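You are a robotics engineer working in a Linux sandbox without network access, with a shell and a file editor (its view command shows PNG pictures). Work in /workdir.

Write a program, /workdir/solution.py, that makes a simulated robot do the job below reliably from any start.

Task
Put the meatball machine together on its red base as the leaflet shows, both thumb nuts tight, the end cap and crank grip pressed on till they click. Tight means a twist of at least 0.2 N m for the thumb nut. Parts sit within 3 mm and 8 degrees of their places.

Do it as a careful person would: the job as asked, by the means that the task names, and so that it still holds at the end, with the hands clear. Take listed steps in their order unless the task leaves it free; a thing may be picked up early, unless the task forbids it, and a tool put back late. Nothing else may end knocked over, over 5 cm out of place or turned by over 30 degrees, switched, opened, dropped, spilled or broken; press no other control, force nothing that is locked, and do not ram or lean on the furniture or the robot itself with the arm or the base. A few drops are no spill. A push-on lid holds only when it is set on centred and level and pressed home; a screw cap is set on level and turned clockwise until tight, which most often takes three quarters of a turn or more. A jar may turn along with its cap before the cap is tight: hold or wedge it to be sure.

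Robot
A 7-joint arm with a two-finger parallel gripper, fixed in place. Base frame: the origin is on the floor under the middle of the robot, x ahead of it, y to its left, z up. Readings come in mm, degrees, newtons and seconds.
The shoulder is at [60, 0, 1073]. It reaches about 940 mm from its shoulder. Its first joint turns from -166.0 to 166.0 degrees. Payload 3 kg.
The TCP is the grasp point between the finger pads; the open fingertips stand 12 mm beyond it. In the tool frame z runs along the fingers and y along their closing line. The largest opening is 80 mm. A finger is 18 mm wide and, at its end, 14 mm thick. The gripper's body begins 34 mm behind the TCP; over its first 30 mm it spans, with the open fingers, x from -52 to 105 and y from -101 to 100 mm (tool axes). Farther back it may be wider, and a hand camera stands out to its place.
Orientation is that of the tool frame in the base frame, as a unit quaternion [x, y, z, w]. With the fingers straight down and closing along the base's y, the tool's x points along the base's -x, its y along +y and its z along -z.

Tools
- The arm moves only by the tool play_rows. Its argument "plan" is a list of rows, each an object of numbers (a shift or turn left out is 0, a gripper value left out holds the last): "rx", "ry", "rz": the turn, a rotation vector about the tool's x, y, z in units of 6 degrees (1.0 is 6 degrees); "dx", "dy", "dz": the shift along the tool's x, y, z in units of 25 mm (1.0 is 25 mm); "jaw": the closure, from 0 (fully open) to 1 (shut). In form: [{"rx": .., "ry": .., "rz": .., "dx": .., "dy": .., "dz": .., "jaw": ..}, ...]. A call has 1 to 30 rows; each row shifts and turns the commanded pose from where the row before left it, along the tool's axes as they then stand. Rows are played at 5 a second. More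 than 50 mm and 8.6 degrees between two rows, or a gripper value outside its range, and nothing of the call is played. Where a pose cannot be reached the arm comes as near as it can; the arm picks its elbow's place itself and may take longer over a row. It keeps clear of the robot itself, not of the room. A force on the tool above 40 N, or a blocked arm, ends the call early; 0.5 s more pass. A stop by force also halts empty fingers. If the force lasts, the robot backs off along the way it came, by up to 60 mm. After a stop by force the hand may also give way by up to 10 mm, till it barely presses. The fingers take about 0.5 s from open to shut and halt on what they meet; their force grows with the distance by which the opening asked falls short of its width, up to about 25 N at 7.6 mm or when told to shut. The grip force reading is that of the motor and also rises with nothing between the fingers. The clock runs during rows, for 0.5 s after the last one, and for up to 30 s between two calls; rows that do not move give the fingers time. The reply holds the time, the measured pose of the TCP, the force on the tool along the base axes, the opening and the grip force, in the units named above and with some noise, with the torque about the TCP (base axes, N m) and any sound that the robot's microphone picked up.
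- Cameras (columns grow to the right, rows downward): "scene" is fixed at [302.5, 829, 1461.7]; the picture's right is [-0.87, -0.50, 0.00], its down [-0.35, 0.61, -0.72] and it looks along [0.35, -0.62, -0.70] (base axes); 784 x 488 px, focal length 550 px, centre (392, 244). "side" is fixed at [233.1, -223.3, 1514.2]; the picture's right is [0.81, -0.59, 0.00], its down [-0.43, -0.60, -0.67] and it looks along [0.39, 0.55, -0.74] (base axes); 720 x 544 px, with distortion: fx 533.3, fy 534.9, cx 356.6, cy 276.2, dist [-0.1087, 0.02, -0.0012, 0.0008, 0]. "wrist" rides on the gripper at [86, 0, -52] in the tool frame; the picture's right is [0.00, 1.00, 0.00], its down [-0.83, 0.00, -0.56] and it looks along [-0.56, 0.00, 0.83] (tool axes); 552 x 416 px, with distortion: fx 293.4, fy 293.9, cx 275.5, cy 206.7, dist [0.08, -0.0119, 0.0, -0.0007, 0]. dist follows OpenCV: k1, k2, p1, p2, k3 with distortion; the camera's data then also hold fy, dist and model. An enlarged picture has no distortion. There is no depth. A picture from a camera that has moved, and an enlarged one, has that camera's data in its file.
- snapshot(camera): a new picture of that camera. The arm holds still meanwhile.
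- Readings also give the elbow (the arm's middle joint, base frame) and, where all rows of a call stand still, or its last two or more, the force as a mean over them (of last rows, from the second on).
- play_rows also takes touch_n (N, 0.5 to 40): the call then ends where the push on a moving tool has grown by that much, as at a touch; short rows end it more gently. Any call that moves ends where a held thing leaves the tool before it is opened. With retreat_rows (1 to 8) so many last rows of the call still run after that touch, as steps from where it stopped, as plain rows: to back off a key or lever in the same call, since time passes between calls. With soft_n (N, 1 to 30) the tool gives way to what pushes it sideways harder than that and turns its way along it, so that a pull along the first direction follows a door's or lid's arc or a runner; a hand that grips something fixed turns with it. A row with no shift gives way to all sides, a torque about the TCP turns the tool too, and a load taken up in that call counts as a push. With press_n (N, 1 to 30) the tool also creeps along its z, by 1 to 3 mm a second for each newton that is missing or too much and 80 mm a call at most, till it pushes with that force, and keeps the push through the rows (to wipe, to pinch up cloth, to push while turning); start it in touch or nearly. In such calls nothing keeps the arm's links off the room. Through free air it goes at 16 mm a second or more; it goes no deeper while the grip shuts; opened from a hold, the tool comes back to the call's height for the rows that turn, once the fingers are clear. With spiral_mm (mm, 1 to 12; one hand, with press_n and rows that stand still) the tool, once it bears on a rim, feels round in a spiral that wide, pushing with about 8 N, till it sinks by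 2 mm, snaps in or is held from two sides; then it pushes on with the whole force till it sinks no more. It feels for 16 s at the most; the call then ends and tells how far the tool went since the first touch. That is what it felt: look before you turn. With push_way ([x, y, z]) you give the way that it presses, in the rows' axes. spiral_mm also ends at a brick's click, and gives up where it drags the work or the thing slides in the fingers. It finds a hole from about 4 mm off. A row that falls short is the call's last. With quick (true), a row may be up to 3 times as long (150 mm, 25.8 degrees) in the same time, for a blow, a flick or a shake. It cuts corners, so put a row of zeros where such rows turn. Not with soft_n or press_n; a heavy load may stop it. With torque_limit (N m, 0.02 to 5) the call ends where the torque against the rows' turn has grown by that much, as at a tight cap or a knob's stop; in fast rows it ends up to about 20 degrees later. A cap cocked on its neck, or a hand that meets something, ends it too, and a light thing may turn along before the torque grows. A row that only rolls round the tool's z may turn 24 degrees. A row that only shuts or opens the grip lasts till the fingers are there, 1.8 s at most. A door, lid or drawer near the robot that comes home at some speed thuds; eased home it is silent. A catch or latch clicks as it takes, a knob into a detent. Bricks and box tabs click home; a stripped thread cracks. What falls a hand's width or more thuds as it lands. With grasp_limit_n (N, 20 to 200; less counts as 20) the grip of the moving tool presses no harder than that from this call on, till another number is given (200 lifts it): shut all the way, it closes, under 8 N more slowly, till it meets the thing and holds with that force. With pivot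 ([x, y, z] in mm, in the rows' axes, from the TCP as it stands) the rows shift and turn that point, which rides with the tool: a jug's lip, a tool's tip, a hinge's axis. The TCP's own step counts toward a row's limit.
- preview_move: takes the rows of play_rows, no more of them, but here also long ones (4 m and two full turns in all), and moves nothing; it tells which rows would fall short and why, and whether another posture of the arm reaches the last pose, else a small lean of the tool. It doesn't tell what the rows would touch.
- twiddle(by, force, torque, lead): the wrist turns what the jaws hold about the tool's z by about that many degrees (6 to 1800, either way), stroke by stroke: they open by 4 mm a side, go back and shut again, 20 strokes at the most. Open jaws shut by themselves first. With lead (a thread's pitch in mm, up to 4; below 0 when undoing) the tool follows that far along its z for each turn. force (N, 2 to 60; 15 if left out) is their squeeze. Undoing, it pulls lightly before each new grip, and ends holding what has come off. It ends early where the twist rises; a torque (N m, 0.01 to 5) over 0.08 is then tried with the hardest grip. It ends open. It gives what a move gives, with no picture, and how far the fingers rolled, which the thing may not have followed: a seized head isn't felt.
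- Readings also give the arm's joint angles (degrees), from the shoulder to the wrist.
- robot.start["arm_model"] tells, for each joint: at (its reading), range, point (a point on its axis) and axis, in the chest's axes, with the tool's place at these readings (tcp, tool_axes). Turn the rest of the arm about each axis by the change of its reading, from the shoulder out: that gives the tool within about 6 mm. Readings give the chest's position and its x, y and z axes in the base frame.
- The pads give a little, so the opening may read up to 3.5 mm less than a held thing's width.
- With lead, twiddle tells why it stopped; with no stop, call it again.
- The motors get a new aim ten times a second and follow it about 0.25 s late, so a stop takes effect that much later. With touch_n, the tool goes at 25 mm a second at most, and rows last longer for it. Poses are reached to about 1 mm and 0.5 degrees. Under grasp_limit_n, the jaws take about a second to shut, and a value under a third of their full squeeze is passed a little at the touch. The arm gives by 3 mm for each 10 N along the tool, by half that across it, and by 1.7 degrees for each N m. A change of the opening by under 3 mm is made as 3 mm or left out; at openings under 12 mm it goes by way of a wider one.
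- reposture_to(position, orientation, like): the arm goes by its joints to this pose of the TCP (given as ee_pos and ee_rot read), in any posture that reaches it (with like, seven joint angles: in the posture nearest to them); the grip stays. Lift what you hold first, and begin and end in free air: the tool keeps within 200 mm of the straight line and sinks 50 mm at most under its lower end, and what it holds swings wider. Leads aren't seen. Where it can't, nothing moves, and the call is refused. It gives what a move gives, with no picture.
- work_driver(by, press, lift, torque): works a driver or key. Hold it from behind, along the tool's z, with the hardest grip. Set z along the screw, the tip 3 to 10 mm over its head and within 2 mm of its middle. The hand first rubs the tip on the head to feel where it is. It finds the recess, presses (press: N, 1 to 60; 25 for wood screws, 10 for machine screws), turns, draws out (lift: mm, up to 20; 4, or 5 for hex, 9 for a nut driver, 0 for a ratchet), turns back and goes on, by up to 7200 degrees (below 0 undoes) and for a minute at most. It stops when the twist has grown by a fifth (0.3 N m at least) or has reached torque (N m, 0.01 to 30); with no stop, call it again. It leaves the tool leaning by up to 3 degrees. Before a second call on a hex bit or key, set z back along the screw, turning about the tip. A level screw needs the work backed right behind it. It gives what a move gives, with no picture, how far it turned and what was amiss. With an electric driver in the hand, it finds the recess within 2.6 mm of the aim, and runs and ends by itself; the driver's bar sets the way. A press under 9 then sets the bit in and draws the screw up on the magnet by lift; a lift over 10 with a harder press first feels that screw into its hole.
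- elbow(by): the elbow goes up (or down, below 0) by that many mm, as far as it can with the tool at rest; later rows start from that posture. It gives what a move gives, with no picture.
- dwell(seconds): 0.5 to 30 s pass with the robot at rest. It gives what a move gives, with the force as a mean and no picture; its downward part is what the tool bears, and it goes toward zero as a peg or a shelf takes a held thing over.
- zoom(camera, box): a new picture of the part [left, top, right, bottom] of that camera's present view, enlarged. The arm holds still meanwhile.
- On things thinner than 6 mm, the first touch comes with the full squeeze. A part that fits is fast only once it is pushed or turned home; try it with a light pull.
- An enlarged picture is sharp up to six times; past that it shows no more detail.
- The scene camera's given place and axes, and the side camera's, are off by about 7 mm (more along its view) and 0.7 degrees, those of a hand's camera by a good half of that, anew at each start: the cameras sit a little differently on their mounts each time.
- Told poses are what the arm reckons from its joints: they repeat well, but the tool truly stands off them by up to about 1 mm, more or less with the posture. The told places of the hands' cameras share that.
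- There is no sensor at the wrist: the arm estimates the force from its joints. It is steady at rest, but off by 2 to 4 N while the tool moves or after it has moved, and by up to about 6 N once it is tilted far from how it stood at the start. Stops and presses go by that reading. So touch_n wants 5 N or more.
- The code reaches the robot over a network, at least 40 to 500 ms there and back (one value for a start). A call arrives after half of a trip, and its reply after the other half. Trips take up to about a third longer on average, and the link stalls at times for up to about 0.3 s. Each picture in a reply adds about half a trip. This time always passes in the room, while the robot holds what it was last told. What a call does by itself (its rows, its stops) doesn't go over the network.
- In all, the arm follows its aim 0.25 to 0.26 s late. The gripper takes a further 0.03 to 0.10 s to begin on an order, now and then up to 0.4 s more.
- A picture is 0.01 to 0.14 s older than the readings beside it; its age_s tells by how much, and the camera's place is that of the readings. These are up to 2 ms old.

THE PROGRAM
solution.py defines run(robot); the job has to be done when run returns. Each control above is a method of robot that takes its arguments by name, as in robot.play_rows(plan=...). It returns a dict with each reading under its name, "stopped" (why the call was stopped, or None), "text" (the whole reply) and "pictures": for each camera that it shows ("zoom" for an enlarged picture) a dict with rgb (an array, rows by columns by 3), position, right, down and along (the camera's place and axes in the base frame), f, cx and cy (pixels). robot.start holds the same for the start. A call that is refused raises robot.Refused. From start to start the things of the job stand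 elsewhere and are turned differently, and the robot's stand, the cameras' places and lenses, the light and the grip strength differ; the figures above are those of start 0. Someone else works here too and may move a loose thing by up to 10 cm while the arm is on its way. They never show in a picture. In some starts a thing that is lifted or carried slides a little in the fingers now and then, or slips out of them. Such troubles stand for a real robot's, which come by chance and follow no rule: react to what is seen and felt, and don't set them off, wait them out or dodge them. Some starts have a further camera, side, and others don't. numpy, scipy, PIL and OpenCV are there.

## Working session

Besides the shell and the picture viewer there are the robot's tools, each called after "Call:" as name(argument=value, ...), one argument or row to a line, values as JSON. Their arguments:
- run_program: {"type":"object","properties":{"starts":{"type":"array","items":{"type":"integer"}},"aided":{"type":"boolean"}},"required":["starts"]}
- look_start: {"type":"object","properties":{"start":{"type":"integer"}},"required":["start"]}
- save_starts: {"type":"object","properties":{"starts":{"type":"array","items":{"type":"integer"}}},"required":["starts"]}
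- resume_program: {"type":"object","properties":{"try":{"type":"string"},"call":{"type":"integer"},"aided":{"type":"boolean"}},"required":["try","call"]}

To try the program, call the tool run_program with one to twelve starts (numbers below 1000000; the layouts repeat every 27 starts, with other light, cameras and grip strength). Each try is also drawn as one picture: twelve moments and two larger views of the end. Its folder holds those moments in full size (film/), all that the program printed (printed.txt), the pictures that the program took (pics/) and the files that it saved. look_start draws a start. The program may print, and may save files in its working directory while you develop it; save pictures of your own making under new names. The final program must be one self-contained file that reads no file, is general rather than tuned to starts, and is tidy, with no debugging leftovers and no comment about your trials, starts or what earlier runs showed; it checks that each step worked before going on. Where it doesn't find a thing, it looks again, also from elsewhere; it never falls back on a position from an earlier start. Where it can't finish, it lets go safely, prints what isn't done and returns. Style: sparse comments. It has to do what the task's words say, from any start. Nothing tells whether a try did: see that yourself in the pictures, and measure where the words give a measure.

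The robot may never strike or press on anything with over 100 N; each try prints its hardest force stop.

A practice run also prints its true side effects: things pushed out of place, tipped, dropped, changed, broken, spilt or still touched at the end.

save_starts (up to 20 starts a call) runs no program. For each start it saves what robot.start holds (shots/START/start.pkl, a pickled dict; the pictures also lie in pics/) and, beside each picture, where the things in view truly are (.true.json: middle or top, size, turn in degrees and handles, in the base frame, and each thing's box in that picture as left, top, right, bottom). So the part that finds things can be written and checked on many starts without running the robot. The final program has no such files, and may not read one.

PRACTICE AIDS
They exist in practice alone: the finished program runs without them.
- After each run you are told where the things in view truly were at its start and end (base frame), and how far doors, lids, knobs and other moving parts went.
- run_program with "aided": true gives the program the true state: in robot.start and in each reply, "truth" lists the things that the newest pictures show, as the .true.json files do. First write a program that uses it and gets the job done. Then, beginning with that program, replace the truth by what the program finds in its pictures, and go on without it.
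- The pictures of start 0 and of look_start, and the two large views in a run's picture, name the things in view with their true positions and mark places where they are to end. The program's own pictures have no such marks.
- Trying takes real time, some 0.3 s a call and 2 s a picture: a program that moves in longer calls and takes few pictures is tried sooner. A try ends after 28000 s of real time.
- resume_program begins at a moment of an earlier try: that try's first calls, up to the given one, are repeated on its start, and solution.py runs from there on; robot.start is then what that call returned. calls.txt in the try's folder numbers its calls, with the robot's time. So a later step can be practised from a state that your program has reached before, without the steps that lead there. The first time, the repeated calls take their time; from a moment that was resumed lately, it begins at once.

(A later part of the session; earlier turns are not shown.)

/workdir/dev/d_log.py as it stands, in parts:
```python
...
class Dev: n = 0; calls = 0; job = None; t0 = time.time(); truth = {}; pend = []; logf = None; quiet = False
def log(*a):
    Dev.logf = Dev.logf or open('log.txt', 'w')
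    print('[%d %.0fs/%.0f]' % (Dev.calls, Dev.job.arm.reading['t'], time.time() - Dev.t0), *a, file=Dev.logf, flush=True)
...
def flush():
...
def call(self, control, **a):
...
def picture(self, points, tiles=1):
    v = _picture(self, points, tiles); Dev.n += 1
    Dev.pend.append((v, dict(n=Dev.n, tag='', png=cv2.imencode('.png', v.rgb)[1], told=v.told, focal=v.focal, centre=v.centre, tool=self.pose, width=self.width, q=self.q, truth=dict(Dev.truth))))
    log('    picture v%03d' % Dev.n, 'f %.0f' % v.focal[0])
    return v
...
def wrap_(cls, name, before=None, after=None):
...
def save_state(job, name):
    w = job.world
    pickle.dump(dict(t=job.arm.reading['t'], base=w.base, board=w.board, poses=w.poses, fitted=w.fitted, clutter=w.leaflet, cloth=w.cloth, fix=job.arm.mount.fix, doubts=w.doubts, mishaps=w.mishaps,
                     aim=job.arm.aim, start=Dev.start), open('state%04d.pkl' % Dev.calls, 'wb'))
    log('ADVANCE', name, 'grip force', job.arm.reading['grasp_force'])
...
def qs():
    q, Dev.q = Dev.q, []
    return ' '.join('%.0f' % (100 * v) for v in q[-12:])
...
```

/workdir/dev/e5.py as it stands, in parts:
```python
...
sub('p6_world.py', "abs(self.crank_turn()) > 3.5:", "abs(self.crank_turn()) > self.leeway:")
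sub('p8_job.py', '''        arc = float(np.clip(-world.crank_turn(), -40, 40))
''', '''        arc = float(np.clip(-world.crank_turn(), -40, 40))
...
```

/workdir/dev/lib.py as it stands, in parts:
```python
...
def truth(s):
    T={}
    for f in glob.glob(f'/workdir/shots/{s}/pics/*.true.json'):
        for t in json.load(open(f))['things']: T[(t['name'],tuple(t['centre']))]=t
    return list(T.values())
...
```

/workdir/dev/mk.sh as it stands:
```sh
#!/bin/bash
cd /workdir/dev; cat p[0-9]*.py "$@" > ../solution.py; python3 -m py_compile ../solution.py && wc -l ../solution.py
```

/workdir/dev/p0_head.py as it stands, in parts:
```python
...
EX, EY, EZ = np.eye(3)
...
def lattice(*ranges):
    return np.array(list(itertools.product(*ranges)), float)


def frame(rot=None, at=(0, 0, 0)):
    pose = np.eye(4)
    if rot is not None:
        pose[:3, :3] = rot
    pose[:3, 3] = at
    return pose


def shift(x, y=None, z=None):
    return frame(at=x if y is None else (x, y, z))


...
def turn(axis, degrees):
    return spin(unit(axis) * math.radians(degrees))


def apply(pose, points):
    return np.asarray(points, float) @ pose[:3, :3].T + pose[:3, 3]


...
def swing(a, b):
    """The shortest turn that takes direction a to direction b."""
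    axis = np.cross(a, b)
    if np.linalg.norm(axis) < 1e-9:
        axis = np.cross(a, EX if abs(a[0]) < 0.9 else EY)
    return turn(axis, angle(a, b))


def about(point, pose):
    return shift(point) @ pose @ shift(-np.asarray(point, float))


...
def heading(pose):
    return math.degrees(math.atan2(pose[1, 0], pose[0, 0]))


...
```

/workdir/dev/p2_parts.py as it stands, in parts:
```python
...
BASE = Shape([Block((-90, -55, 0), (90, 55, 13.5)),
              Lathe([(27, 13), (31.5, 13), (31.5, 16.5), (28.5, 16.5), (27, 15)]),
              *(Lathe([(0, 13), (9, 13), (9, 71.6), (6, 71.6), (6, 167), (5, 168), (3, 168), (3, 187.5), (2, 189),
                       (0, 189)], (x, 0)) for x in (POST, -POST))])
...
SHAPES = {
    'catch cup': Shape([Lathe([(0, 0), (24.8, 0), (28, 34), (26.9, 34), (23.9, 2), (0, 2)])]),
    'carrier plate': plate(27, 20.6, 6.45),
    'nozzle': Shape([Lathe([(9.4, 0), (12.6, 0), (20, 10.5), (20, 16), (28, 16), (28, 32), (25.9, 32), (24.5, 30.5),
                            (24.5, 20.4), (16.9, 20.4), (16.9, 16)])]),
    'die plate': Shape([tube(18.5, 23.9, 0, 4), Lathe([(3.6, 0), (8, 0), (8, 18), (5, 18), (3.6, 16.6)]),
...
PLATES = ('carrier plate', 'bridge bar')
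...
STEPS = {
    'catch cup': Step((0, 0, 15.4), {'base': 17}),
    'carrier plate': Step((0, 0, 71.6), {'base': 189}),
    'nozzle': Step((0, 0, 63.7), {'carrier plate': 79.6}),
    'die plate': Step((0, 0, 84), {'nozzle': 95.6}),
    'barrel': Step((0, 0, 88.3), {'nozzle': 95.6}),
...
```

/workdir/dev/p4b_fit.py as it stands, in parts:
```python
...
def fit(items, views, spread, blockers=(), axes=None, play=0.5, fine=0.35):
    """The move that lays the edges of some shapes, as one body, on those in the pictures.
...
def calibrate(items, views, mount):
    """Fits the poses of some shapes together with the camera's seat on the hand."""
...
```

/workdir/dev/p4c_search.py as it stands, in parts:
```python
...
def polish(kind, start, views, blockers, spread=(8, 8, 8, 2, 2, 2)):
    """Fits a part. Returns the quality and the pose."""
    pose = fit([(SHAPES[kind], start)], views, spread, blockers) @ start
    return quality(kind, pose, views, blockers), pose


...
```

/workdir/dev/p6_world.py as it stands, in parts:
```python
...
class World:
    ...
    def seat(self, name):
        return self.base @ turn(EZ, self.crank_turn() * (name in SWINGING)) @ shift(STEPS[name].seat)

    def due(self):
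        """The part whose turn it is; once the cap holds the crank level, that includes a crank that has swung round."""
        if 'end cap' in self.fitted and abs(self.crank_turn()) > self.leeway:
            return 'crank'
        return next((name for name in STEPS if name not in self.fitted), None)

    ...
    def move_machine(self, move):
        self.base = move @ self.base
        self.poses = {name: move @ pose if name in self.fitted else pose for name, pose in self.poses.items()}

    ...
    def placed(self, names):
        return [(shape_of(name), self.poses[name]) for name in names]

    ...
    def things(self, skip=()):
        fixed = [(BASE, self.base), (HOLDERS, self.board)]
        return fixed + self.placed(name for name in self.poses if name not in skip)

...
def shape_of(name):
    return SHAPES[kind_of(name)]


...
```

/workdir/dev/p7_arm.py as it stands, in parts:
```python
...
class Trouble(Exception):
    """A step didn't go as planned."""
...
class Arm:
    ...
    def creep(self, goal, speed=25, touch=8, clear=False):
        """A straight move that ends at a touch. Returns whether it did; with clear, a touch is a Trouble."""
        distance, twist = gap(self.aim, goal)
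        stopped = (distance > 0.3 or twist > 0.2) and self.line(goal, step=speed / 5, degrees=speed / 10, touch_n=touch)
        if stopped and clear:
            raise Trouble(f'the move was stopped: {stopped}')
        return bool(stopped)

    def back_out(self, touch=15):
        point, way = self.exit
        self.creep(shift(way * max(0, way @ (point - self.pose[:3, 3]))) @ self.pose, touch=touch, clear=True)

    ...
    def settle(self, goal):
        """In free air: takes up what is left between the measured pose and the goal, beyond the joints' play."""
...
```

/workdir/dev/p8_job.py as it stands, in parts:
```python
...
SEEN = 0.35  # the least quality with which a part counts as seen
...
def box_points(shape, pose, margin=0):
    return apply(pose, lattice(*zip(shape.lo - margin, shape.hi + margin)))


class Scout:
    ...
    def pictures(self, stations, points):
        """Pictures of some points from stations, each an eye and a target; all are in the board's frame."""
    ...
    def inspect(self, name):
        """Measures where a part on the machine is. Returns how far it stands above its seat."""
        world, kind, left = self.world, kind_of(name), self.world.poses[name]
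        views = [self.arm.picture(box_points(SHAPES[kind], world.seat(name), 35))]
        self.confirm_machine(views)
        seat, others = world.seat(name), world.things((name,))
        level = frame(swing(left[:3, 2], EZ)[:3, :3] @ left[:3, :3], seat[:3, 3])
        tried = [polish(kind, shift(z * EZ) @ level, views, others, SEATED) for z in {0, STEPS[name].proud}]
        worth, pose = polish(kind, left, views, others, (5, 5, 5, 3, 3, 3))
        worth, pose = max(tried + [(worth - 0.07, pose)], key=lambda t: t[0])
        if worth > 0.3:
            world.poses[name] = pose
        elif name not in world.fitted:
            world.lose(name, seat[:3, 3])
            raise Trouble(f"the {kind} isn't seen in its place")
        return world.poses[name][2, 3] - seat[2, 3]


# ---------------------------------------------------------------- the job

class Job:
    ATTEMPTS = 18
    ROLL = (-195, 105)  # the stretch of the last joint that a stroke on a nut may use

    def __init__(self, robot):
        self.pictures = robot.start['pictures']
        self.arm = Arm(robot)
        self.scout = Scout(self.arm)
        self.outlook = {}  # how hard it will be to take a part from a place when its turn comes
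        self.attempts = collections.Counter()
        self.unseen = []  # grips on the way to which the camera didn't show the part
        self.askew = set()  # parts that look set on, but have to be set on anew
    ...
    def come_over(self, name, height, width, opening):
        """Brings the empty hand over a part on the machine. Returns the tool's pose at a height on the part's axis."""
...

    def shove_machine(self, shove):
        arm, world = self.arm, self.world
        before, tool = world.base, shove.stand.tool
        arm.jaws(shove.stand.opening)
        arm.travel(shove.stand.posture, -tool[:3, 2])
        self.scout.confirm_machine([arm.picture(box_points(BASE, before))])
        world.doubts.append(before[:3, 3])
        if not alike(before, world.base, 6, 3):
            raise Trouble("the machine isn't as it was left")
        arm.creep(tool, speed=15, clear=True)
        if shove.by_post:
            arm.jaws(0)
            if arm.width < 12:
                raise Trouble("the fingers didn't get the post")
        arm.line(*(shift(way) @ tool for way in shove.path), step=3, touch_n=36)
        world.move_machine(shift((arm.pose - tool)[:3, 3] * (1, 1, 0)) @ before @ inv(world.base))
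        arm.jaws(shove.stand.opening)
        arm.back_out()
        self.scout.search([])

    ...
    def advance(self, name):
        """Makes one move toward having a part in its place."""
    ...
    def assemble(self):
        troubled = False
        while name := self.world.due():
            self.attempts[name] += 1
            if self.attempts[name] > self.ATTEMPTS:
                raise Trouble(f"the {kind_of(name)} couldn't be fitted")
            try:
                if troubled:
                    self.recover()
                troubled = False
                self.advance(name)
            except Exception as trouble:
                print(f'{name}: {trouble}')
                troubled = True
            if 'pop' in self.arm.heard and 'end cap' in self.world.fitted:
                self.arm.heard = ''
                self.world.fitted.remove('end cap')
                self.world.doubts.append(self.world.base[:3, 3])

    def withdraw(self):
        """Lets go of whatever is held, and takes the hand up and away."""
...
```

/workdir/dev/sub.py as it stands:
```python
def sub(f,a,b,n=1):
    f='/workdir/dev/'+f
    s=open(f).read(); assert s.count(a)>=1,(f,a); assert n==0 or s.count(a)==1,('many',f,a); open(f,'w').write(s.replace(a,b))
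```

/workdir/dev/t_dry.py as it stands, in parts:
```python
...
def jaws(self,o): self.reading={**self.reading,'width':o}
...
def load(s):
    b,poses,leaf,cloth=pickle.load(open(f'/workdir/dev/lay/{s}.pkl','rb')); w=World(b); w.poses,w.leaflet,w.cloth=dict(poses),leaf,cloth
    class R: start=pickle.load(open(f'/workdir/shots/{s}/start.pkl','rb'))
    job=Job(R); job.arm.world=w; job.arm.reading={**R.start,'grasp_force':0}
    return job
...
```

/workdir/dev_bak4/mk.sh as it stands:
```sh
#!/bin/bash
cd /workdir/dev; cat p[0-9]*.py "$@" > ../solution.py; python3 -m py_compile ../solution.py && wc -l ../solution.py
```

```bash
cd /workdir/dev; cat p7_arm.py; cat p4b_fit.py
```

```text
# ---------------------------------------------------------------- moving and looking

EMPTY = 0.4


class Trouble(Exception):
    """A step didn't go as planned."""


class Refusal(Trouble):
    """The robot wouldn't take an order."""


def pose_of(reading):
    return frame(Rotation.from_quat(reading['ee_rot']).as_matrix(), reading['ee_pos'])


class Arm:
    def __init__(self, robot):
        self.robot, self.reading = robot, robot.start
        self.kinematics = Kinematics(robot.start)
        self.aim = self.pose
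        self.mount = Mount()
        self.wide = robot.start['pictures']['wrist']
        self.camera = inv(self.pose) @ View(self.wide, self.mount).told
        self.world = None
        self.held = None  # a part's name, and its pose in the tool's frame
        self.exit = self.pose[:3, 3], EZ  # the last point in free air, and the direction that leads back to it
        self.heard = ''

    @property
    def pose(self):
        return pose_of(self.reading)

    @property
    def q(self):
        return np.array(self.reading['joint angles'], float)

    @property
    def width(self):
        return self.reading['width']

    @property
    def carried(self):
        return self.pose @ self.held[1]

    @property
    def clicked(self):
        return any(sound in self.heard for sound in ('snap', 'click'))

    def call(self, control, **arguments):
        try:
            reply = getattr(self.robot, control)(**arguments)
        except self.robot.Refused as refusal:
            raise Refusal(f'{control} was refused: {refusal}') from refusal
        self.reading = {**self.reading, **reply}
        self.heard += str(reply.get('heard') or '')
        if reply['stopped'] or 'press_n' in arguments:
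            self.aim = self.pose
        if self.held and self.width < EMPTY:
            name, pose = self.held[0], self.carried
            self.held = None
            self.world.lose(name, pose[:3, 3])
            raise Trouble(f'the {kind_of(name)} slipped out of the fingers')
        return reply

    def play(self, rows, **options):
        """Plays rows and returns why they were stopped, if they were."""
        for i in range(0, len(rows), 30):
            stopped = self.call('play_rows', plan=rows[i:i + 30], **options)['stopped']
            if stopped:
                return stopped
        return None

    def line(self, *goals, step=40, degrees=8, **options):
        rows = []
        for goal in goals:
            n = max(1, math.ceil(max(np.array(gap(self.aim, goal)) / (step, degrees))))
            poses = [blend(self.aim, goal, i / n) for i in range(n + 1)]
            for a, b in zip(poses, poses[1:]):
                move = inv(a) @ b
                values = (*move[:3, 3] / 25, *np.degrees(rotvec(move)) / 6)
                rows.append(dict(zip(('dx', 'dy', 'dz', 'rx', 'ry', 'rz'), map(float, values))))
            self.aim = goal
        return self.play(rows, **options)

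    def roll(self, degrees, step=24, **options):
        """Turns the tool about its own axis, clockwise as seen from behind."""
        count = max(1, math.ceil(abs(degrees) / step))
        self.aim = self.aim @ turn(EZ, degrees)
        return self.play([{'rz': float(degrees) / count / 6}] * count, **options)

    def creep(self, goal, speed=25, touch=8, clear=False):
        """A straight move that ends at a touch. Returns whether it did; with clear, a touch is a Trouble."""
        distance, twist = gap(self.aim, goal)
        stopped = (distance > 0.3 or twist > 0.2) and self.line(goal, step=speed / 5, degrees=speed / 10, touch_n=touch)
        if stopped and clear:
            raise Trouble(f'the move was stopped: {stopped}')
        return bool(stopped)

    def back_out(self, touch=15):
        point, way = self.exit
        self.creep(shift(way * max(0, way @ (point - self.pose[:3, 3]))) @ self.pose, touch=touch, clear=True)

    def jaws(self, opening):
        self.play([{'jaw': float(np.clip(1 - opening / 80, 0, 1))}])

    def settle(self, goal):
        """In free air: takes up what is left between the measured pose and the goal, beyond the joints' play."""
        for _ in range(2):
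            distance, twist = gap(self.pose, goal)
            if distance < 1.2 and twist < 0.8:
                break
            self.aim = blend(self.pose, goal, min(0.5, 0.6 / distance))
            self.line(goal)

    def repose(self, q, splits=3):
        """Moves the joints straight to a posture, in halves where the tool would swing wide or dip."""
        goal, half, reply = self.kinematics.forward(q), (self.q + q) / 2, None
        path = np.array([self.kinematics.forward(p)[:3, 3] for p in np.linspace(self.q, q, 9)])
        swings = np.linalg.norm(path - np.linspace(path[0], path[-1], 9), axis=1).max() > 150
        if not splits or not swings and path[:, 2].min() > path[[0, -1], 2].min() - 35:
            with contextlib.suppress(Refusal if splits else ()):
                reply = self.call('reposture_to', position=goal[:3, 3].tolist(), like=q.tolist(),
                                  orientation=Rotation.from_matrix(goal[:3, :3]).as_quat().tolist())
        if reply is None:
            self.repose(half, splits - 1)
            self.repose(q, splits - 1)
        elif reply['stopped'] or gap(self.pose, goal)[0] > 5:
            self.aim = self.pose
            raise Trouble(f"the arm didn't get there: {reply['stopped']}")
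        self.aim = goal

    def room(self, cloud, q, cap):
        tool = self.kinematics.forward(q)
        cap = self.world.hand_room(cloud, tool, self.width, cap)
        cap = min(cap, 2 * self.world.arm_room(cloud, self.kinematics, q))
        if self.held:
            cap = self.world.part_room(cloud, shape_of(self.held[0]), tool @ self.held[1], cap)
        return cap

    def sweep_is_free(self, cloud, a, b, margin):
        """Checks a move by the joints; only its ends may be nearer to things than the margin."""
        span = max(float(np.abs(b - a) @ (13, 13, 8, 9, 5, 5, 2.5)), 1)
        ends = min(margin, self.room(cloud, a, margin) - 2), min(margin, self.room(cloud, b, margin) - 2)
        done = 0
        while done < span:
            room = self.room(cloud, a + (b - a) * done / span, 60)
            if room < min(margin, ends[0] + 0.1 * done, ends[1] + 0.1 * (span - done)):
                return False
            done += max(8, room)
        return True

    def raised(self, q, lift, aside=0):
        tool = self.kinematics.forward(q)
        inward = unit((self.kinematics.shoulder - tool[:3, 3]) * (1, 1, 0))
        for lean in (0, 0.3, 0.7):
            up = self.kinematics.solve(shift(lift * (EZ + lean * inward + aside)) @ tool, q)
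            if up is not None and np.abs(up - q).max() < 60:
                return up
        return None

    def escapes(self, cloud, q, margin):
        """Postures above q that are freely reached from it, by their height."""
        tool, found = self.kinematics.forward(q), {0: q}
        away = unit((tool[:3, 3] - self.world.base[:3, 3]) * (1, 1, 0))
        for lift in (60, 130, 220, 320):
            ups = (self.raised(q, lift, aside) for aside in (0, -tool[:3, 2] * (1, 1, 0), 0.4 * away))
            found[lift] = next((up for up in ups if up is not None and self.sweep_is_free(cloud, q, up, margin)), None)
        return {lift: up for lift, up in found.items() if up is not None}

    def route(self, q):
        """Postures by which the arm gets to q over whatever is in the way, as far from it as can be."""
        cloud = self.world.cloud()
        if self.sweep_is_free(cloud, self.q, q, 55):
            return [q]
        for margins in ((55, 35, 20), (20, 12), (6,)):
            starts, ends = (self.escapes(cloud, end, margins[-1]) for end in (self.q, q))
            lifts = sorted(itertools.product(starts, ends), key=lambda pair: sum(pair) + 50 * np.count_nonzero(pair))
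            for margin, (up, down) in itertools.product(margins, lifts):
                if self.sweep_is_free(cloud, starts[up], ends[down], margin):
                    return [starts[up]] * bool(up) + [ends[down]] * bool(down) + [q]
        raise Trouble('no free way for the arm')

    def travel(self, q, way_back=EZ):
        self.exit = np.zeros(3), EZ
        try:
            for via in self.route(q):
                self.repose(via)
        except Refusal:
            self.kinematics.refused.append(q)
            raise
        self.exit = self.aim[:3, 3], way_back

    def effort(self, q):
        return np.abs((q - self.q) * (1.3, 1.3, 1.3, 1, 1, 1, 1)).max() / 90 + self.kinematics.strain(q)

    def vantage(self, target, directions, distances):
        """The easiest posture from which the hand camera sees the target from one of these directions."""
        cloud, options = self.world.cloud(), []
        for distance in distances:
            for way, roll in itertools.product(directions, range(0, 360, 40)):
                camera = shift(target + unit(way) * distance) @ swing(EZ, -unit(way)) @ turn(EZ, roll) @ turn(EX, -8)
                tool = camera @ inv(self.camera)
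                if angle(tool[:3, 2], -EZ) < 50:
                    options.append((gap(tool, self.pose)[1] / 90 + gap(tool, self.pose)[0] / 600, tool))
            found = []
            for _, tool in sorted(options, key=lambda o: o[0]):
                if self.world.hand_room(cloud, tool, 80, 30) >= 30:
                    found += [q for q in self.kinematics.postures(tool)[:1] if self.room(cloud, q, 30) >= 25]
                if len(found) >= 5:
                    break
            if found:
                return min(found, key=self.effort)
            options = []
        return None

    def window(self, points):
        """The part of the hand camera's present picture that holds these points."""
        p = self.wide
        q = apply(inv(self.pose @ self.camera @ self.mount.fix), points)
        xy = np.clip(q[:, :2] / np.maximum(q[:, 2:], 5), -1.2, 1.2)
        r2 = np.sum(xy ** 2, 1, keepdims=True)
        k = p.get('dist', (0, 0))
        uv = xy * (1 + k[0] * r2 + k[1] * r2 ** 2) * p['f'] + (p['cx'], p['cy'])
        size = np.array(p['rgb'].shape[1::-1])
        return np.clip(uv.min(0), 0, size), np.clip(uv.max(0), 0, size), size

    def zoom(self, middle, half, size):
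        middle = np.clip(middle, half, size - half)
        box = np.r_[middle - half, middle + half]
        return self.call('zoom', camera='wrist', box=[int(round(v)) for v in box])['pictures']['zoom']

    def picture(self, points, tiles=1):
        """An enlarged picture of these points, pieced together from up to tiles x tiles pictures."""
        lo, hi, size = self.window(points)
        half = size * np.clip(np.max((hi - lo) / size) / tiles * (1.06 if tiles > 1 else 1), 1 / 6, 1) / 2
        counts = np.clip(np.ceil((hi - lo) / (1.9 * half)), 1, tiles).astype(int)
        middles = [np.linspace(a + h, b - h, n) if n > 1 else [(a + b) / 2] for a, b, h, n in zip(lo, hi, half, counts)]
        shots = [self.zoom(np.array(m), half, size) for m in itertools.product(*middles)]
        view = View(shots[0] if len(shots) == 1 else stitch(shots), self.mount)
        view.blockers = [(fingers(round(self.width)), self.pose)]
        return view


def stitch(shots):
    """Joins pictures that were taken from one pose."""
    focal = float(np.median([s['f'] for s in shots]))
    spans = np.array([[(np.array(corner) - (s['cx'], s['cy'])) / s['f'] for corner in ((0, 0), s['rgb'].shape[1::-1])]
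                      for s in shots])
    centre = -spans[:, 0].min(0) * focal
    size = tuple(int(v) for v in spans[:, 1].max(0) * focal + centre)
    total, weight = 0, 1e-6
    for s in shots:
        k = focal / s['f']
        warp = np.array([[k, 0, centre[0] - k * s['cx']], [0, k, centre[1] - k * s['cy']]])
        fade = cv2.distanceTransform(np.pad(np.ones(np.array(s['rgb'].shape[:2]) - 4, np.uint8), 2), cv2.DIST_C, 3)
        fade = cv2.warpAffine(np.minimum(fade, 12), warp, size)[..., None]
        rgb = cv2.warpAffine(s['rgb'][..., :3], warp, size, flags=cv2.INTER_CUBIC, borderMode=cv2.BORDER_REPLICATE)
        total, weight = total + fade * rgb, weight + fade
    bare = (weight[..., 0] < 0.01).astype(np.uint8)
    rgb = cv2.inpaint((total / weight + 0.5).astype(np.uint8), bare, 1, cv2.INPAINT_NS)
    return {**shots[0], 'rgb': rgb, 'f': focal, 'fy': focal, 'cx': centre[0], 'cy': centre[1]}


def agreement(rows, moved, slack):
    """How well each edge point agrees with each of its matches, once it has moved so far along its way."""
    return rows[:, 11:15] / (1 + ((rows[:, 7:11] - moved[..., None]) / slack) ** 2) ** 2


def descend(rows, jac, prior, state, step, slacks):
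    """Robust least squares for a step in the state, with the matches chosen anew in each round."""
    for slack in slacks:
        agree = agreement(rows, jac @ step, slack)
        pick = np.arange(len(rows)), agree.argmax(1)
        weight = agree[pick] * rows[:, 6] / (0.3 + 2 * slack ** 2)
        step = np.linalg.solve(np.diag(prior) + jac.T @ (jac * weight[:, None]),
                               jac.T @ (weight * rows[:, 7:11][pick]) - prior * state)
    return step


def sweep(rows, ways, spread, slack):
    """The shift within twice the spread with which most edges agree."""
    rows, ways = (a[::len(rows) // 500 + 1].astype(np.float32) for a in (rows, ways))
    counts = np.minimum(2 * np.array(spread) // slack, 7).astype(int)
    shifts = lattice(*(np.arange(-n, n + 1) * 2 * s / max(n, 1) for n, s in zip(counts, spread)))
    score = agreement(rows, shifts.astype(np.float32) @ ways.T, slack).max(2) @ rows[:, 6]
    return shifts[np.argmax(score * (1 - 0.02 * np.sum((shifts / spread) ** 2, 1)))]


def fit(items, views, spread, blockers=(), axes=None, play=0.5, fine=0.35):
    """The move that lays the edges of some shapes, as one body, on those in the pictures.

    spread is the expected error, in degrees about and mm along the axes; each view may be off by play mm."""
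    axes = items[0][1] @ shift(items[0][0].middle) if axes is None else axes
    prior = 1 / np.r_[np.radians(spread[:3]), spread[3:], [play] * (3 * len(views))] ** 2
    state, move = np.zeros(len(prior)), np.eye(4)
    coarse = max(1.0, 0.35 * max(spread[3:]))
    passes = ((2.5 * max(1.5, *spread[3:]), coarse, 0.7 * coarse), (2.5 * coarse, coarse, 1.5 * fine),
              (5 * fine, 2 * fine, fine))
    for number, (reach, first, last) in enumerate(passes):
        found = [view.evidence([(shape, shift(off) @ move @ pose) for shape, pose in items], reach, blockers)
                 for view, off in zip(views, state[6:].reshape(-1, 3))]
        rows = np.concatenate(found)
        if len(rows) < 5:
            break
        ways, owner = rows[:, 3:6], np.repeat(np.eye(len(views)), [len(f) for f in found], 0)
        jac = np.c_[np.cross(rows[:, :3] - apply(move, axes[:3, 3]), ways) @ axes[:3, :3], ways @ axes[:3, :3],
                    (owner[:, :, None] * ways[:, None]).reshape(len(rows), -1)]
        step = np.zeros(len(prior))
        if number == 0:
            step[3:6] = sweep(rows, jac[:, 3:6], spread[3:], coarse)
        state += descend(rows, jac, prior, state, step, np.geomspace(first, last, 8))
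        move = axes @ shift(state[3:6]) @ spin(state[:3]) @ inv(axes)
    return move


def calibrate(items, views, mount):
    """Fits the poses of some shapes together with the camera's seat on the hand."""
    poses = [pose for _, pose in items]
    first_view = 6 + 6 * len(items)
    prior = 1 / np.r_[[0.01] * 3, [5] * 3, ([0.1] * 3 + [30] * 3) * len(items), [0.35] * (3 * len(views))] ** 2
    state = np.zeros(len(prior))
    for number, slack in enumerate((2, 1, 0.6, 0.4)):
        found, jacs = [], []
        for i, view in enumerate(views):
            off = shift(state[first_view + 3 * i:][:3])
            placed = [(shape, off @ pose) for (shape, _), pose in zip(items, poses)]
            move = np.eye(4)
            if number == 0:
                axes = frame(view.pose[:3, :3], poses[0][:3, 3])
                move = fit(placed, [view], (0.5, 0.5, 1, 5, 5, 2), axes=axes, fine=0.6)
            for k, (shape, pose) in enumerate(placed):
                rows = view.evidence([(shape, move @ pose)], 2.5 * slack, placed[:k] + placed[k + 1:])
                points, ways = rows[:, :3], rows[:, 3:6]
                if number == 0:
                    rows[:, 11:15] = agreement(rows, np.zeros(1), 0.7)
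                    rows[:, 7:11] += np.sum(ways * (points - apply(inv(move), points)), 1, keepdims=True)
                seen, jac = ways @ view.pose[:3, :3], np.zeros((len(rows), len(prior)))
                jac[:, :6] = -np.c_[np.cross(apply(inv(view.pose), points), seen), seen]
                jac[:, 6 + 6 * k:12 + 6 * k] = np.c_[np.cross(points - pose[:3, 3], ways), ways]
                jac[:, first_view + 3 * i:first_view + 3 * i + 3] = ways
                found.append(rows)
                jacs.append(jac)
        step = descend(np.concatenate(found), np.concatenate(jacs), prior, state, 0 * state,
                       np.geomspace(10 if number == 0 else slack, 0.6 * slack, 8))
        state += step
        mount.fix = mount.fix @ shift(step[3:6]) @ spin(step[:3])
        poses = [shift(d[3:]) @ about(pose[:3, 3], spin(d[:3])) @ pose
                 for pose, d in zip(poses, step[6:first_view].reshape(-1, 6))]
    return poses


def support(items, views, blockers=(), slack=1.0):
    """How much of some shapes' outline the pictures show: as a share, and the length in view in mm."""
    shown = length = 0
    for view in views:
        rows = view.evidence(items, 2 * slack, blockers)
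        if len(rows) > 3:
            step = descend(rows, rows[:, 3:6], np.full(3, 4.0), np.zeros(3), np.zeros(3), [slack] * 3)
            shown += agreement(rows, rows[:, 3:6] @ step, slack).max(1) @ rows[:, 6]
            length += rows[:, 6].sum()
    return shown / max(length, 1), length
```

View /workdir/start0/pics/000_side.png

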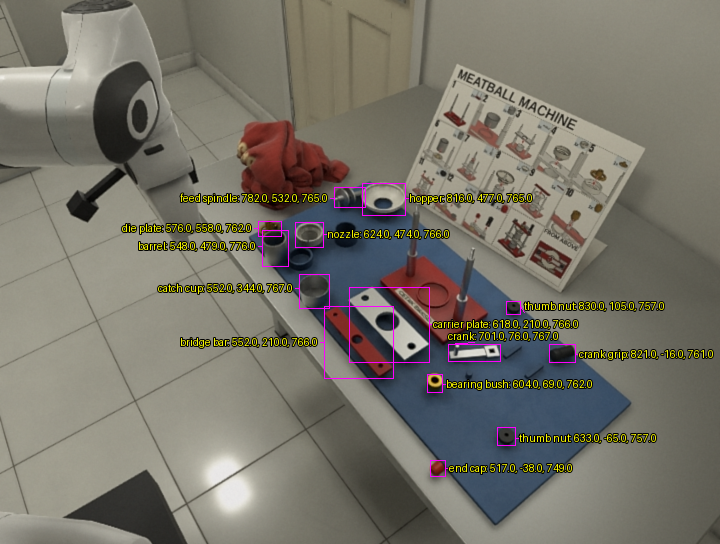

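Call:
save_starts(
  starts=[78,81],
)

```text
shots/78: start.pkl, pics/000_scene.true.json, pics/000_wrist.true.json, pics/000_side.true.json
shots/81: start.pkl, pics/000_scene.true.json, pics/000_wrist.true.json, pics/000_side.true.json
```

```bash
cd /workdir/dev; sed -n '/^def quality/,/^def best_twin/p' p4c_search.py; tail -3 ../runs/046_start78/calls.txt; tail -1 ../runs/046_start81/calls.txt; cat p4a_base.py | head -5; grep -n "def polish" -A12 p4c_search.py; python3 - <<'EOF'
import json
d=json.load(open('/workdir/shots/0/pics/000_scene.true.json'))
for t in d['things']: print(t['name'],t['size'])
EOF
```

```text
def quality(kind, pose, views, blockers):
    """How well the pictures bear out that a part is there; about 0.6 when it is, under 0.35 when it isn't."""
    shape = SHAPES[kind]
    share, length = support([(shape, pose)], views, blockers)
    tint = colour_share(shape, pose, views, COLOURS.get(kind, 'plain'), blockers)
    return share * min(1, tint / (0.15 if kind == 'barrel' else 0.4)) * length / (length + 0.3 * shape.reach)


def in_view(kind, pose, views, blockers):
    """Whether enough of a part's outline would be in the pictures to judge by."""
    return support([(SHAPES[kind], pose)], views, blockers)[1] > 7 * SHAPES[kind].reach


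def polish(kind, start, views, blockers, spread=(8, 8, 8, 2, 2, 2)):
    """Fits a part. Returns the quality and the pose."""
    pose = fit([(SHAPES[kind], start)], views, spread, blockers) @ start
    return quality(kind, pose, views, blockers), pose


def twins(kind):
    """Turns after which a part looks much the same from afar."""
    turns = [turn(EX, 180)] * (kind not in REVERSIBLE) + [turn(axis, 12) for axis in (EX, EY, -EX, -EY)]
    if kind in ROUND and SHAPES[kind].reach < 22:
        turns += [turn(EZ, 137.5 * k) @ turn(EY, math.degrees(math.acos(1 - k / 20))) for k in range(1, 40)]
    rolls = {'feed spindle': range(45, 360, 45), 'die plate': (30, 60)}.get(kind, ())
    return turns + [turn(EZ, roll) for roll in rolls]


def best_twin(kind, best, views, blockers, lead):
749 1565.1 s play_rows
750 1566.2 s play_rows
751 1567.7 s reposture_to
669 1265.9 s reposture_to
def tints(rgb):
    """How red, how brassy and how blue each pixel is."""
    r, g, b = np.moveaxis(np.log(rgb.astype(np.float32) + 6), -1, 0)
    return r - np.maximum(g, b), np.minimum(r, g) - b, b - r

40:def polish(kind, start, views, blockers, spread=(8, 8, 8, 2, 2, 2)):
41-    """Fits a part. Returns the quality and the pose."""
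42-    pose = fit([(SHAPES[kind], start)], views, spread, blockers) @ start
43-    return quality(kind, pose, views, blockers), pose
44-
45-
46-def twins(kind):
47-    """Turns after which a part looks much the same from afar."""
48-    turns = [turn(EX, 180)] * (kind not in REVERSIBLE) + [turn(axis, 12) for axis in (EX, EY, -EX, -EY)]
49-    if kind in ROUND and SHAPES[kind].reach < 22:
50-        turns += [turn(EZ, 137.5 * k) @ turn(EY, math.degrees(math.acos(1 - k / 20))) for k in range(1, 40)]
51-    rolls = {'feed spindle': range(45, 360, 45), 'die plate': (30, 60)}.get(kind, ())
52-    return turns + [turn(EZ, roll) for roll in rolls]
catch cup [56.0, 56.0, 34.0]
carrier plate [160.0, 54.0, 8.0]
nozzle [56.0, 56.0, 32.0]
die plate [48.0, 48.0, 18.0]
barrel [48.0, 48.0, 52.0]
feed spindle [39.0, 39.0, 120.0]
hopper [94.0, 94.0, 31.0]
bridge bar [160.0, 28.0, 8.0]
bearing bush [24.0, 24.0, 24.0]
crank [85.0, 22.0, 34.0]
thumb nut [26.0, 26.0, 14.0]
thumb nut [26.0, 26.0, 14.0]
end cap [18.0, 18.0, 16.0]
crank grip [23.0, 23.0, 42.0]
```

```bash
cd /workdir/dev; cp -r /workdir/dev /workdir/dev_bak5; python3 - <<'EOF'
from sub import sub
sub('p8_job.py', """        return world.poses[name][2, 3] - seat[2, 3]

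""", """        return world.poses[name][2, 3] - seat[2, 3]

    def lean(self):
        \"\"\"Measures how far the end cap stands from the middle between the posts.\"\"\"
        world, cap, firm = self.world, 'end cap', ('bridge bar', 'thumb nut 1', 'thumb nut 2')
        views = [self.arm.picture(box_points(SHAPES['bridge bar'], world.seat('bridge bar'), 35), 2)]
        machine = [(BASE, world.base)] + [(shape_of(name), world.seat(name)) for name in firm]
        world.move_machine(fit(machine, views, (0.01, 0.01, 0.3, 1.5, 1.5, 0.5), world.things(firm)[2:], play=0.1))
        start = frame(world.poses[cap][:3, :3], (*world.poses[cap][:2, 3], world.seat(cap)[2, 3]))
        worth, pose = polish(cap, start, views, world.things((cap,)), (1, 1, 1, 2, 2, 0.2))
        if worth < SEEN:
            raise Trouble("the end cap isn't seen in its place")
        world.poses[cap] = pose
        return (pose - world.seat(cap))[:3, 3] * (1, 1, 0)

""")
sub('p8_job.py', """    def shove_machine(self, shove):
""", """    def straighten(self):
        \"\"\"Sets the spindle upright by its cap, since pressing the crank grip on can lever it over in its bearings.\"\"\"
        arm, name = self.arm, 'end cap'
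        tool = self.come_over(name, 15, 18, 30)
        for _ in range(3):
            off = self.scout.lean()
            if np.linalg.norm(off) < 1.2:
                break
            tool = frame(tool[:3, :3], apply(self.world.poses[name], (0, 0, 15)))
            arm.settle(shift(40 * EZ) @ tool)
            arm.creep(tool, speed=15, clear=True)
            arm.jaws(0)
            arm.creep(shift(-off) @ arm.aim, speed=5)
            arm.jaws(30)
            arm.back_out()

    def shove_machine(self, shove):
""")
sub('p8_job.py', """                self.advance(name)
""", """                self.advance(name)
                if not self.world.due():
                    self.straighten()
""")
EOF
cat > d_lean.py <<'EOF'
KNOWN = {78: (625, 60, -90), 81: (725, 210, -90)}
def tr():
    b = Dev.truth.get('machine base', [{}])[0].get('centre')
    log('TRUE', b, [(k, t['centre'], t['yaw'], t['tilt']) for k in ('end cap', 'crank', 'crank grip', 'feed spindle', 'bearing bush', 'die plate', 'thumb nut') for t in Dev.truth.get(k, [])])
def run(robot):
    now = robot.start
    s = min(KNOWN, key=lambda k: np.linalg.norm(np.subtract(KNOWN[k][:2], now['ee_pos'][:2])))
    S = pickle.load(open(f'/workdir/shots/{s}/start.pkl', 'rb'))
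    Dev.keys = set(now) | set(S) | {'stopped', 'text', 'pictures', 'truth'}
    robot.start = Dev.start = S
    job = Dev.job = Job(robot); job.arm.reading = {**S, **now}; job.arm.aim = job.arm.pose
    x, y, yaw = KNOWN[s]
    w = job.arm.world = World(shift(x, y, 750) @ turn(EZ, yaw))
    w.leaflet = apply(w.base @ shift(0, 200, -6) @ turn(EX, 60), lattice(np.linspace(-260, 260, 100), np.r_[-4:305:8], [0]))
    for n in STEPS: w.poses[n] = w.seat(n)
    w.fitted = list(STEPS)
    try:
        pts = np.r_[lattice((-100, 100), (-65, 65), (0, 20)), lattice((-70, 70), [0], [240])]
        views = job.scout.pictures([(eye, (0, 0, 80)) for eye in ((-220, -120, 330), (0, -300, 260), (220, -120, 330), (0, -90, 450))], pts)
        items = [(BASE, w.base)] + w.placed(PLATES)
        move = calibrate(items, views, job.arm.mount)[0] @ inv(w.base); w.move_machine(move); w.board = w.base
        log('CAL', w.base[:3, 3], heading(w.base), job.arm.mount.fix[:3, 3]); tr()
        wrap_(Scout, 'lean', after=lambda s, r: (log('  LEAN', r, qs(), 'base', s.world.base[:3, 3]), tr()))
        job.straighten()
        job.scout.lean()
        job.arm.call('dwell', seconds=20)
        job.scout.lean()
        save_state(job, 'end')
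        job.withdraw()
    except Exception:
        log(traceback.format_exc()); print(traceback.format_exc()[-600:])
    flush()
EOF
./mk.sh d_log.py d_lean.py
```

```text
2630 ../solution.py
```

Call:
resume_program(
  try="046_start81",
  call=669,
  aided=true,
)

```text
start 81: the program ran to its end; ended at 1360 s after 66 calls; force stops 0; side effects: none; picture: runs/048_start81/film.png
truly, at the start (base frame, mm): catch cup middle [552.0, 344.0, 767.0], turned 41.0 degrees; carrier plate middle [618.0, 210.0, 766.0], turned -90.0 degrees; nozzle middle [624.0, 474.0, 766.0], turned 174.0 degrees; die plate middle [576.0, 557.0, 762.0], turned -82.0 degrees; barrel middle [548.0, 479.0, 776.0], turned -151.0 degrees; feed spindle middle [782.0, 532.0, 765.0], turned -119.0 degrees; hopper middle [816.0, 476.0, 765.0], turned 170.0 degrees; bridge bar middle [552.0, 210.0, 766.0], turned -90.0 degrees; bearing bush middle [604.0, 69.0, 762.0], turned -144.0 degrees; crank middle [701.0, 76.0, 767.0], turned 149.0 degrees; thumb nut middle [830.0, 105.0, 757.0], turned -118.0 degrees; thumb nut middle [633.0, -65.0, 757.0], turned 70.0 degrees; end cap middle [517.0, -38.0, 749.0], turned 95.0 degrees; crank grip middle [821.0, -16.0, 761.0], turned 63.0 degrees; blue work board middle [690.0, 210.0, 760.0], turned -90.0 degrees; machine base middle [725.0, 210.0, 844.0], turned -90.0 degrees
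truly, at the end (base frame, mm): catch cup middle [725.0, 209.0, 783.0], turned -64.0 degrees; carrier plate middle [726.0, 209.0, 826.0], turned -90.0 degrees; nozzle middle [726.0, 210.0, 830.0], turned -126.0 degrees; die plate middle [726.0, 211.0, 844.0], turned -91.0 degrees; barrel middle [726.0, 210.0, 865.0], turned 158.0 degrees; feed spindle middle [726.0, 210.0, 904.0], turned -89.0 degrees; hopper middle [726.0, 209.0, 898.0], turned -109.0 degrees; bridge bar middle [726.0, 209.0, 922.0], turned 90.0 degrees; bearing bush middle [726.0, 208.0, 931.0], turned -60.0 degrees; crank middle [726.0, 175.0, 959.0], turned -90.0 degrees; thumb nut middle [725.0, 144.0, 933.0], turned -159.0 degrees; thumb nut middle [725.0, 276.0, 933.0], turned 55.0 degrees; end cap middle [726.0, 207.0, 963.0], turned -102.0 degrees; crank grip middle [726.0, 142.0, 971.0], turned -69.0 degrees; machine base middle [725.0, 210.0, 844.0], turned -90.0 degrees; blue work board middle [690.0, 210.0, 760.0], turned -90.0 degrees
```

```bash
cd /workdir/runs/048_start81; cut -c1-420 log.txt | grep -v "reposture_to"; ls
```

```text
[5 1270s/2571]     picture v001 f 922
[10 1276s/2579]     picture v002 f 864
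[15 1282s/2585]     picture v003 f 1147
[20 1286s/2592]     picture v004 f 1709
[20 1286s/2592] CAL [725.5 209.3 750.1] -90.01873726844975 [-3.3  0.6 -4.7]
[20 1286s/2592] TRUE [725.0, 210.0, 844.0] [('end cap', [727.0, 208.0, 963.0], -104.0, 2), ('crank', [727.0, 175.0, 959.0], -91.0, 3), ('crank grip', [726.0, 142.0, 971.0], -70.0, 3), ('feed spindle', [727.0, 209.0, 904.0], -91.0, 2), ('bearing bush', [727.0, 209.0, 931.0], -63.0, 1), ('die plate', [726.0, 210.0, 844.0], -91.0, 0), ('thumb nut', [725.0, 144.0, 933.0], -159.0, 0), ('thumb nut', [725.0, 276.0, 933.0], 
[21 1290s/2594]     play_rows 1 {} (-11.5 -19.6 380.8 | 4.6 -11.9 yaw -81) F [ 0.7 -0.6 -0.5] Tz -0.04 w 30.0  
[23 1292s/2597]     picture v005 f 406
[23 1292s/2597]   sight True 0.56/2222 moved [0.5 0.5 0.9] total [0.5 0.5 0.9] 0.4
[23 1292s/2597]   crank True (1.5 0.9 193.6 | 3.2 0.8 yaw -1) err [0.3 0.1 0.9] tilt 3 [(-91.0, 3)]
[23 1292s/2597]   INSPECT end cap up 0.1 q 60 63 61 66 (0.9 0.8 203.6 | 1.1 0.2 yaw -0) err [ 0.6  0.1 -0.4] tilt 2 [([727.0, 208.0, 963.0], -104.0)]
[27 1292s/2601]     picture v006 f 566
[27 1292s/2601]   LEAN [ 1.3 -1.5 -0. ] 71 base [725.8 208.9 751.5]
[27 1292s/2601] TRUE [725.0, 210.0, 844.0] [('end cap', [727.0, 208.0, 963.0], -104.0, 2), ('crank', [727.0, 175.0, 959.0], -91.0, 3), ('crank grip', [726.0, 142.0, 971.0], -70.0, 3), ('feed spindle', [727.0, 209.0, 904.0], -91.0, 2), ('bearing bush', [727.0, 209.0, 931.0], -63.0, 1), ('die plate', [726.0, 210.0, 844.0], -91.0, 0), ('thumb nut', [725.0, 144.0, 933.0], -159.0, 0), ('thumb nut', [725.0, 276.0, 933.0], 
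[28 1296s/2603]     play_rows 1 {} (0.5 0.2 257.2 | 0.1 0.3 yaw -75) F [ 1.7 -0.5 -2.1] Tz 0.05 w 30.0  
[29 1297s/2604]     play_rows 1 {} (1.8 2.0 258.6 | -0.4 0.0 yaw -76) F [ 1.8 -0.8 -2.3] Tz 0.04 w 30.0  
[30 1300s/2607]     play_rows 14 {'touch_n': 8} (1.8 1.9 217.9 | -0.4 0.0 yaw -76) F [ 1.6 -0.3 -1. ] Tz 0.21 w 30.0  
[31 1302s/2612]     play_rows 1 {} (1.7 1.8 217.8 | -0.4 0.0 yaw -76) F [ 0.7  0.4 -0.9] Tz 0.18 w 16.8  
[32 1303s/2620]     play_rows 2 {'touch_n': 8} (1.1 0.8 217.9 | -0.2 0.3 yaw -76) F [ 3.4 -1.9 -1.4] Tz 0.12 w 16.8  
[33 1304s/2627]     play_rows 1 {} (0.2 0.1 217.9 | -0.2 0.3 yaw -76) F [ 1.8 -0.9 -1.5] Tz 0.09 w 29.8  
[34 1306s/2629]     play_rows 8 {'touch_n': 15} (0.2 0.0 256.2 | -0.2 0.3 yaw -76) F [ 1.3  0.2 -1.5] Tz 0.04 w 29.8  
[38 1306s/2632]     picture v007 f 567
[38 1306s/2632]   LEAN [ 1.2 -1.8 -0. ] 71 base [725.6 208.8 751.4]
[38 1306s/2632] TRUE [725.0, 210.0, 844.0] [('end cap', [726.0, 207.0, 963.0], -103.0, 2), ('crank', [726.0, 175.0, 959.0], -91.0, 3), ('crank grip', [726.0, 142.0, 971.0], -69.0, 3), ('feed spindle', [726.0, 210.0, 904.0], -90.0, 2), ('bearing bush', [727.0, 208.0, 931.0], -62.0, 2), ('die plate', [726.0, 211.0, 844.0], -91.0, 0), ('thumb nut', [725.0, 144.0, 933.0], -159.0, 0), ('thumb nut', [725.0, 276.0, 933.0], 
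[39 1309s/2634]     play_rows 1 {} (2.4 1.1 258.8 | -0.2 0.3 yaw -75) F [ 1.3  0.9 -0.7] Tz 0.02 w 29.8  
[40 1313s/2637]     play_rows 14 {'touch_n': 8} (2.2 1.6 217.4 | -0.2 0.3 yaw -75) F [ 0.9  0.2 -1.9] Tz 0.02 w 29.8  
[41 1314s/2643]     play_rows 1 {} (2.1 1.5 217.6 | -0.2 0.3 yaw -75) F [ 0.8  0.6 -2. ] Tz 0.03 w 16.8  
[42 1315s/2655]     play_rows 3 {'touch_n': 8} (0.8 1.1 217.4 | 0.1 0.3 yaw -75) F [ 2.4 -1.2 -1.6] Tz -0.01 w 16.8  
[43 1316s/2661]     play_rows 1 {} (-0.0 0.0 217.6 | 0.0 0.4 yaw -75) F [ 2.   0.4 -1.8] Tz -0.06 w 29.6  
[44 1319s/2663]     play_rows 8 {'touch_n': 15} (-0.5 0.2 256.0 | 0.0 0.4 yaw -75) F [ 1.6  0.  -3.5] Tz -0.04 w 29.6  
[48 1319s/2667]     picture v008 f 568
[48 1319s/2667]   LEAN [ 1.3 -1.7 -0. ] 72 base [725.4 208.8 751.4]
[48 1319s/2667] TRUE [725.0, 210.0, 844.0] [('end cap', [726.0, 207.0, 963.0], -102.0, 2), ('crank', [726.0, 175.0, 959.0], -91.0, 3), ('crank grip', [726.0, 142.0, 971.0], -69.0, 3), ('feed spindle', [726.0, 210.0, 904.0], -89.0, 2), ('bearing bush', [726.0, 208.0, 931.0], -60.0, 3), ('die plate', [726.0, 211.0, 844.0], -91.0, 0), ('thumb nut', [725.0, 144.0, 933.0], -159.0, 0), ('thumb nut', [725.0, 276.0, 933.0], 
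[49 1322s/2669]     play_rows 1 {} (1.8 1.2 258.0 | 0.0 0.4 yaw -75) F [ 1.6  0.5 -3.4] Tz -0.01 w 29.6  
[50 1325s/2672]     play_rows 14 {'touch_n': 8} (1.2 0.7 217.1 | 0.1 0.3 yaw -75) F [ 1.4  0.2 -1.6] Tz 0.14 w 29.6  
[51 1326s/2677]     play_rows 1 {} (1.7 1.1 217.4 | 0.0 0.4 yaw -75) F [ 1.1 -0.1 -1.7] Tz 0.1 w 16.8  
[52 1328s/2690]     play_rows 3 {'touch_n': 8} (1.1 -0.1 217.6 | 0.1 0.5 yaw -75) F [ 4.8 -1.7 -2.2] Tz 0.11 w 16.6  
[53 1329s/2696]     play_rows 1 {} (-0.1 -0.5 217.6 | -0.3 0.1 yaw -75) F [ 1.2  0.8 -2. ] Tz 0.08 w 29.6  
[54 1332s/2698]     play_rows 8 {'touch_n': 15} (-1.0 -1.0 256.2 | -0.3 0.1 yaw -75) F [ 2.3 -0.4 -2.8] Tz 0.08 w 29.6  
[58 1332s/2702]     picture v009 f 567
[58 1332s/2702]   LEAN [ 0.2 -1.3  0. ] 74 base [726.8 208.7 750.7]
[58 1332s/2702] TRUE [725.0, 210.0, 844.0] [('end cap', [726.0, 207.0, 963.0], -102.0, 2), ('crank', [726.0, 175.0, 959.0], -90.0, 3), ('crank grip', [726.0, 142.0, 971.0], -69.0, 3), ('feed spindle', [726.0, 210.0, 904.0], -89.0, 2), ('bearing bush', [726.0, 208.0, 931.0], -60.0, 2), ('die plate', [726.0, 211.0, 844.0], -91.0, 0), ('thumb nut', [725.0, 144.0, 933.0], -159.0, 0), ('thumb nut', [725.0, 276.0, 933.0], 
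[59 1354s/2717]     dwell 0 {'seconds': 20} (-1.1 -2.4 256.8 | -0.3 0.1 yaw -75) F [ 2.4 -0.6 -2.6] Tz 0.08 w 29.6  
[63 1354s/2721]     picture v010 f 565
[63 1354s/2721]   LEAN [ 0.2 -1.3 -0. ] 73 base [726.8 208.6 750.5]
[63 1354s/2721] TRUE [725.0, 210.0, 844.0] [('end cap', [726.0, 207.0, 963.0], -102.0, 2), ('crank', [726.0, 175.0, 959.0], -90.0, 3), ('crank grip', [726.0, 142.0, 971.0], -69.0, 3), ('feed spindle', [726.0, 210.0, 904.0], -89.0, 2), ('bearing bush', [726.0, 208.0, 931.0], -60.0, 2), ('die plate', [726.0, 211.0, 844.0], -91.0, 0), ('thumb nut', [725.0, 144.0, 933.0], -159.0, 0), ('thumb nut', [725.0, 276.0, 933.0], 
[63 1354s/2721] ADVANCE end grip force 0.0
[63 1354s/2721] RECOVER
[64 1358s/2723]     dwell 0 {'seconds': 0.5} (-1.1 -2.3 257.0 | -0.3 0.1 yaw -75) F [ 2.3 -0.5 -2.7] Tz 0.09 w 29.6  
[65 1359s/2724]     play_rows 1 {'touch_n': 25} (-1.2 -2.2 258.0 | -0.3 0.1 yaw -75) F [ 2.7 -0.8 -2.9] Tz 0.05 w 29.6  
calls.txt
film
film.png
log.txt
pics
printed.txt
solution.py
state0063.pkl
v001.jpg
v001.pkl
v002.jpg
v002.pkl
v003.jpg
v003.pkl
v004.jpg
v004.pkl
v005.jpg
v005.pkl
v006.jpg
v006.pkl
v007.jpg
v007.pkl
v008.jpg
v008.pkl
v009.jpg
v009.pkl
v010.jpg
v010.pkl
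```

```bash
cd /workdir/dev; python3 - <<'EOF'
from sub import sub
sub('p8_job.py', """            arm.creep(shift(-off) @ arm.aim, speed=5)
""", """            pivot = apply(world.base, (0, 0, 130))
            rise = apply(world.seat(name), (0, 0, 8)) - pivot
            arm.creep(about(pivot, swing(rise + off, rise - 2 * world.base[:3, 0])) @ arm.aim, speed=8)
""")
sub('p8_job.py', """        arm, name = self.arm, 'end cap'
""", """        arm, world, name = self.arm, self.world, 'end cap'
""")
sub('p8_job.py', "apply(self.world.poses[name], (0, 0, 15)))", "apply(world.poses[name], (0, 0, 15)))")
EOF
./mk.sh d_log.py d_lean.py
```

```text
2632 ../solution.py
```

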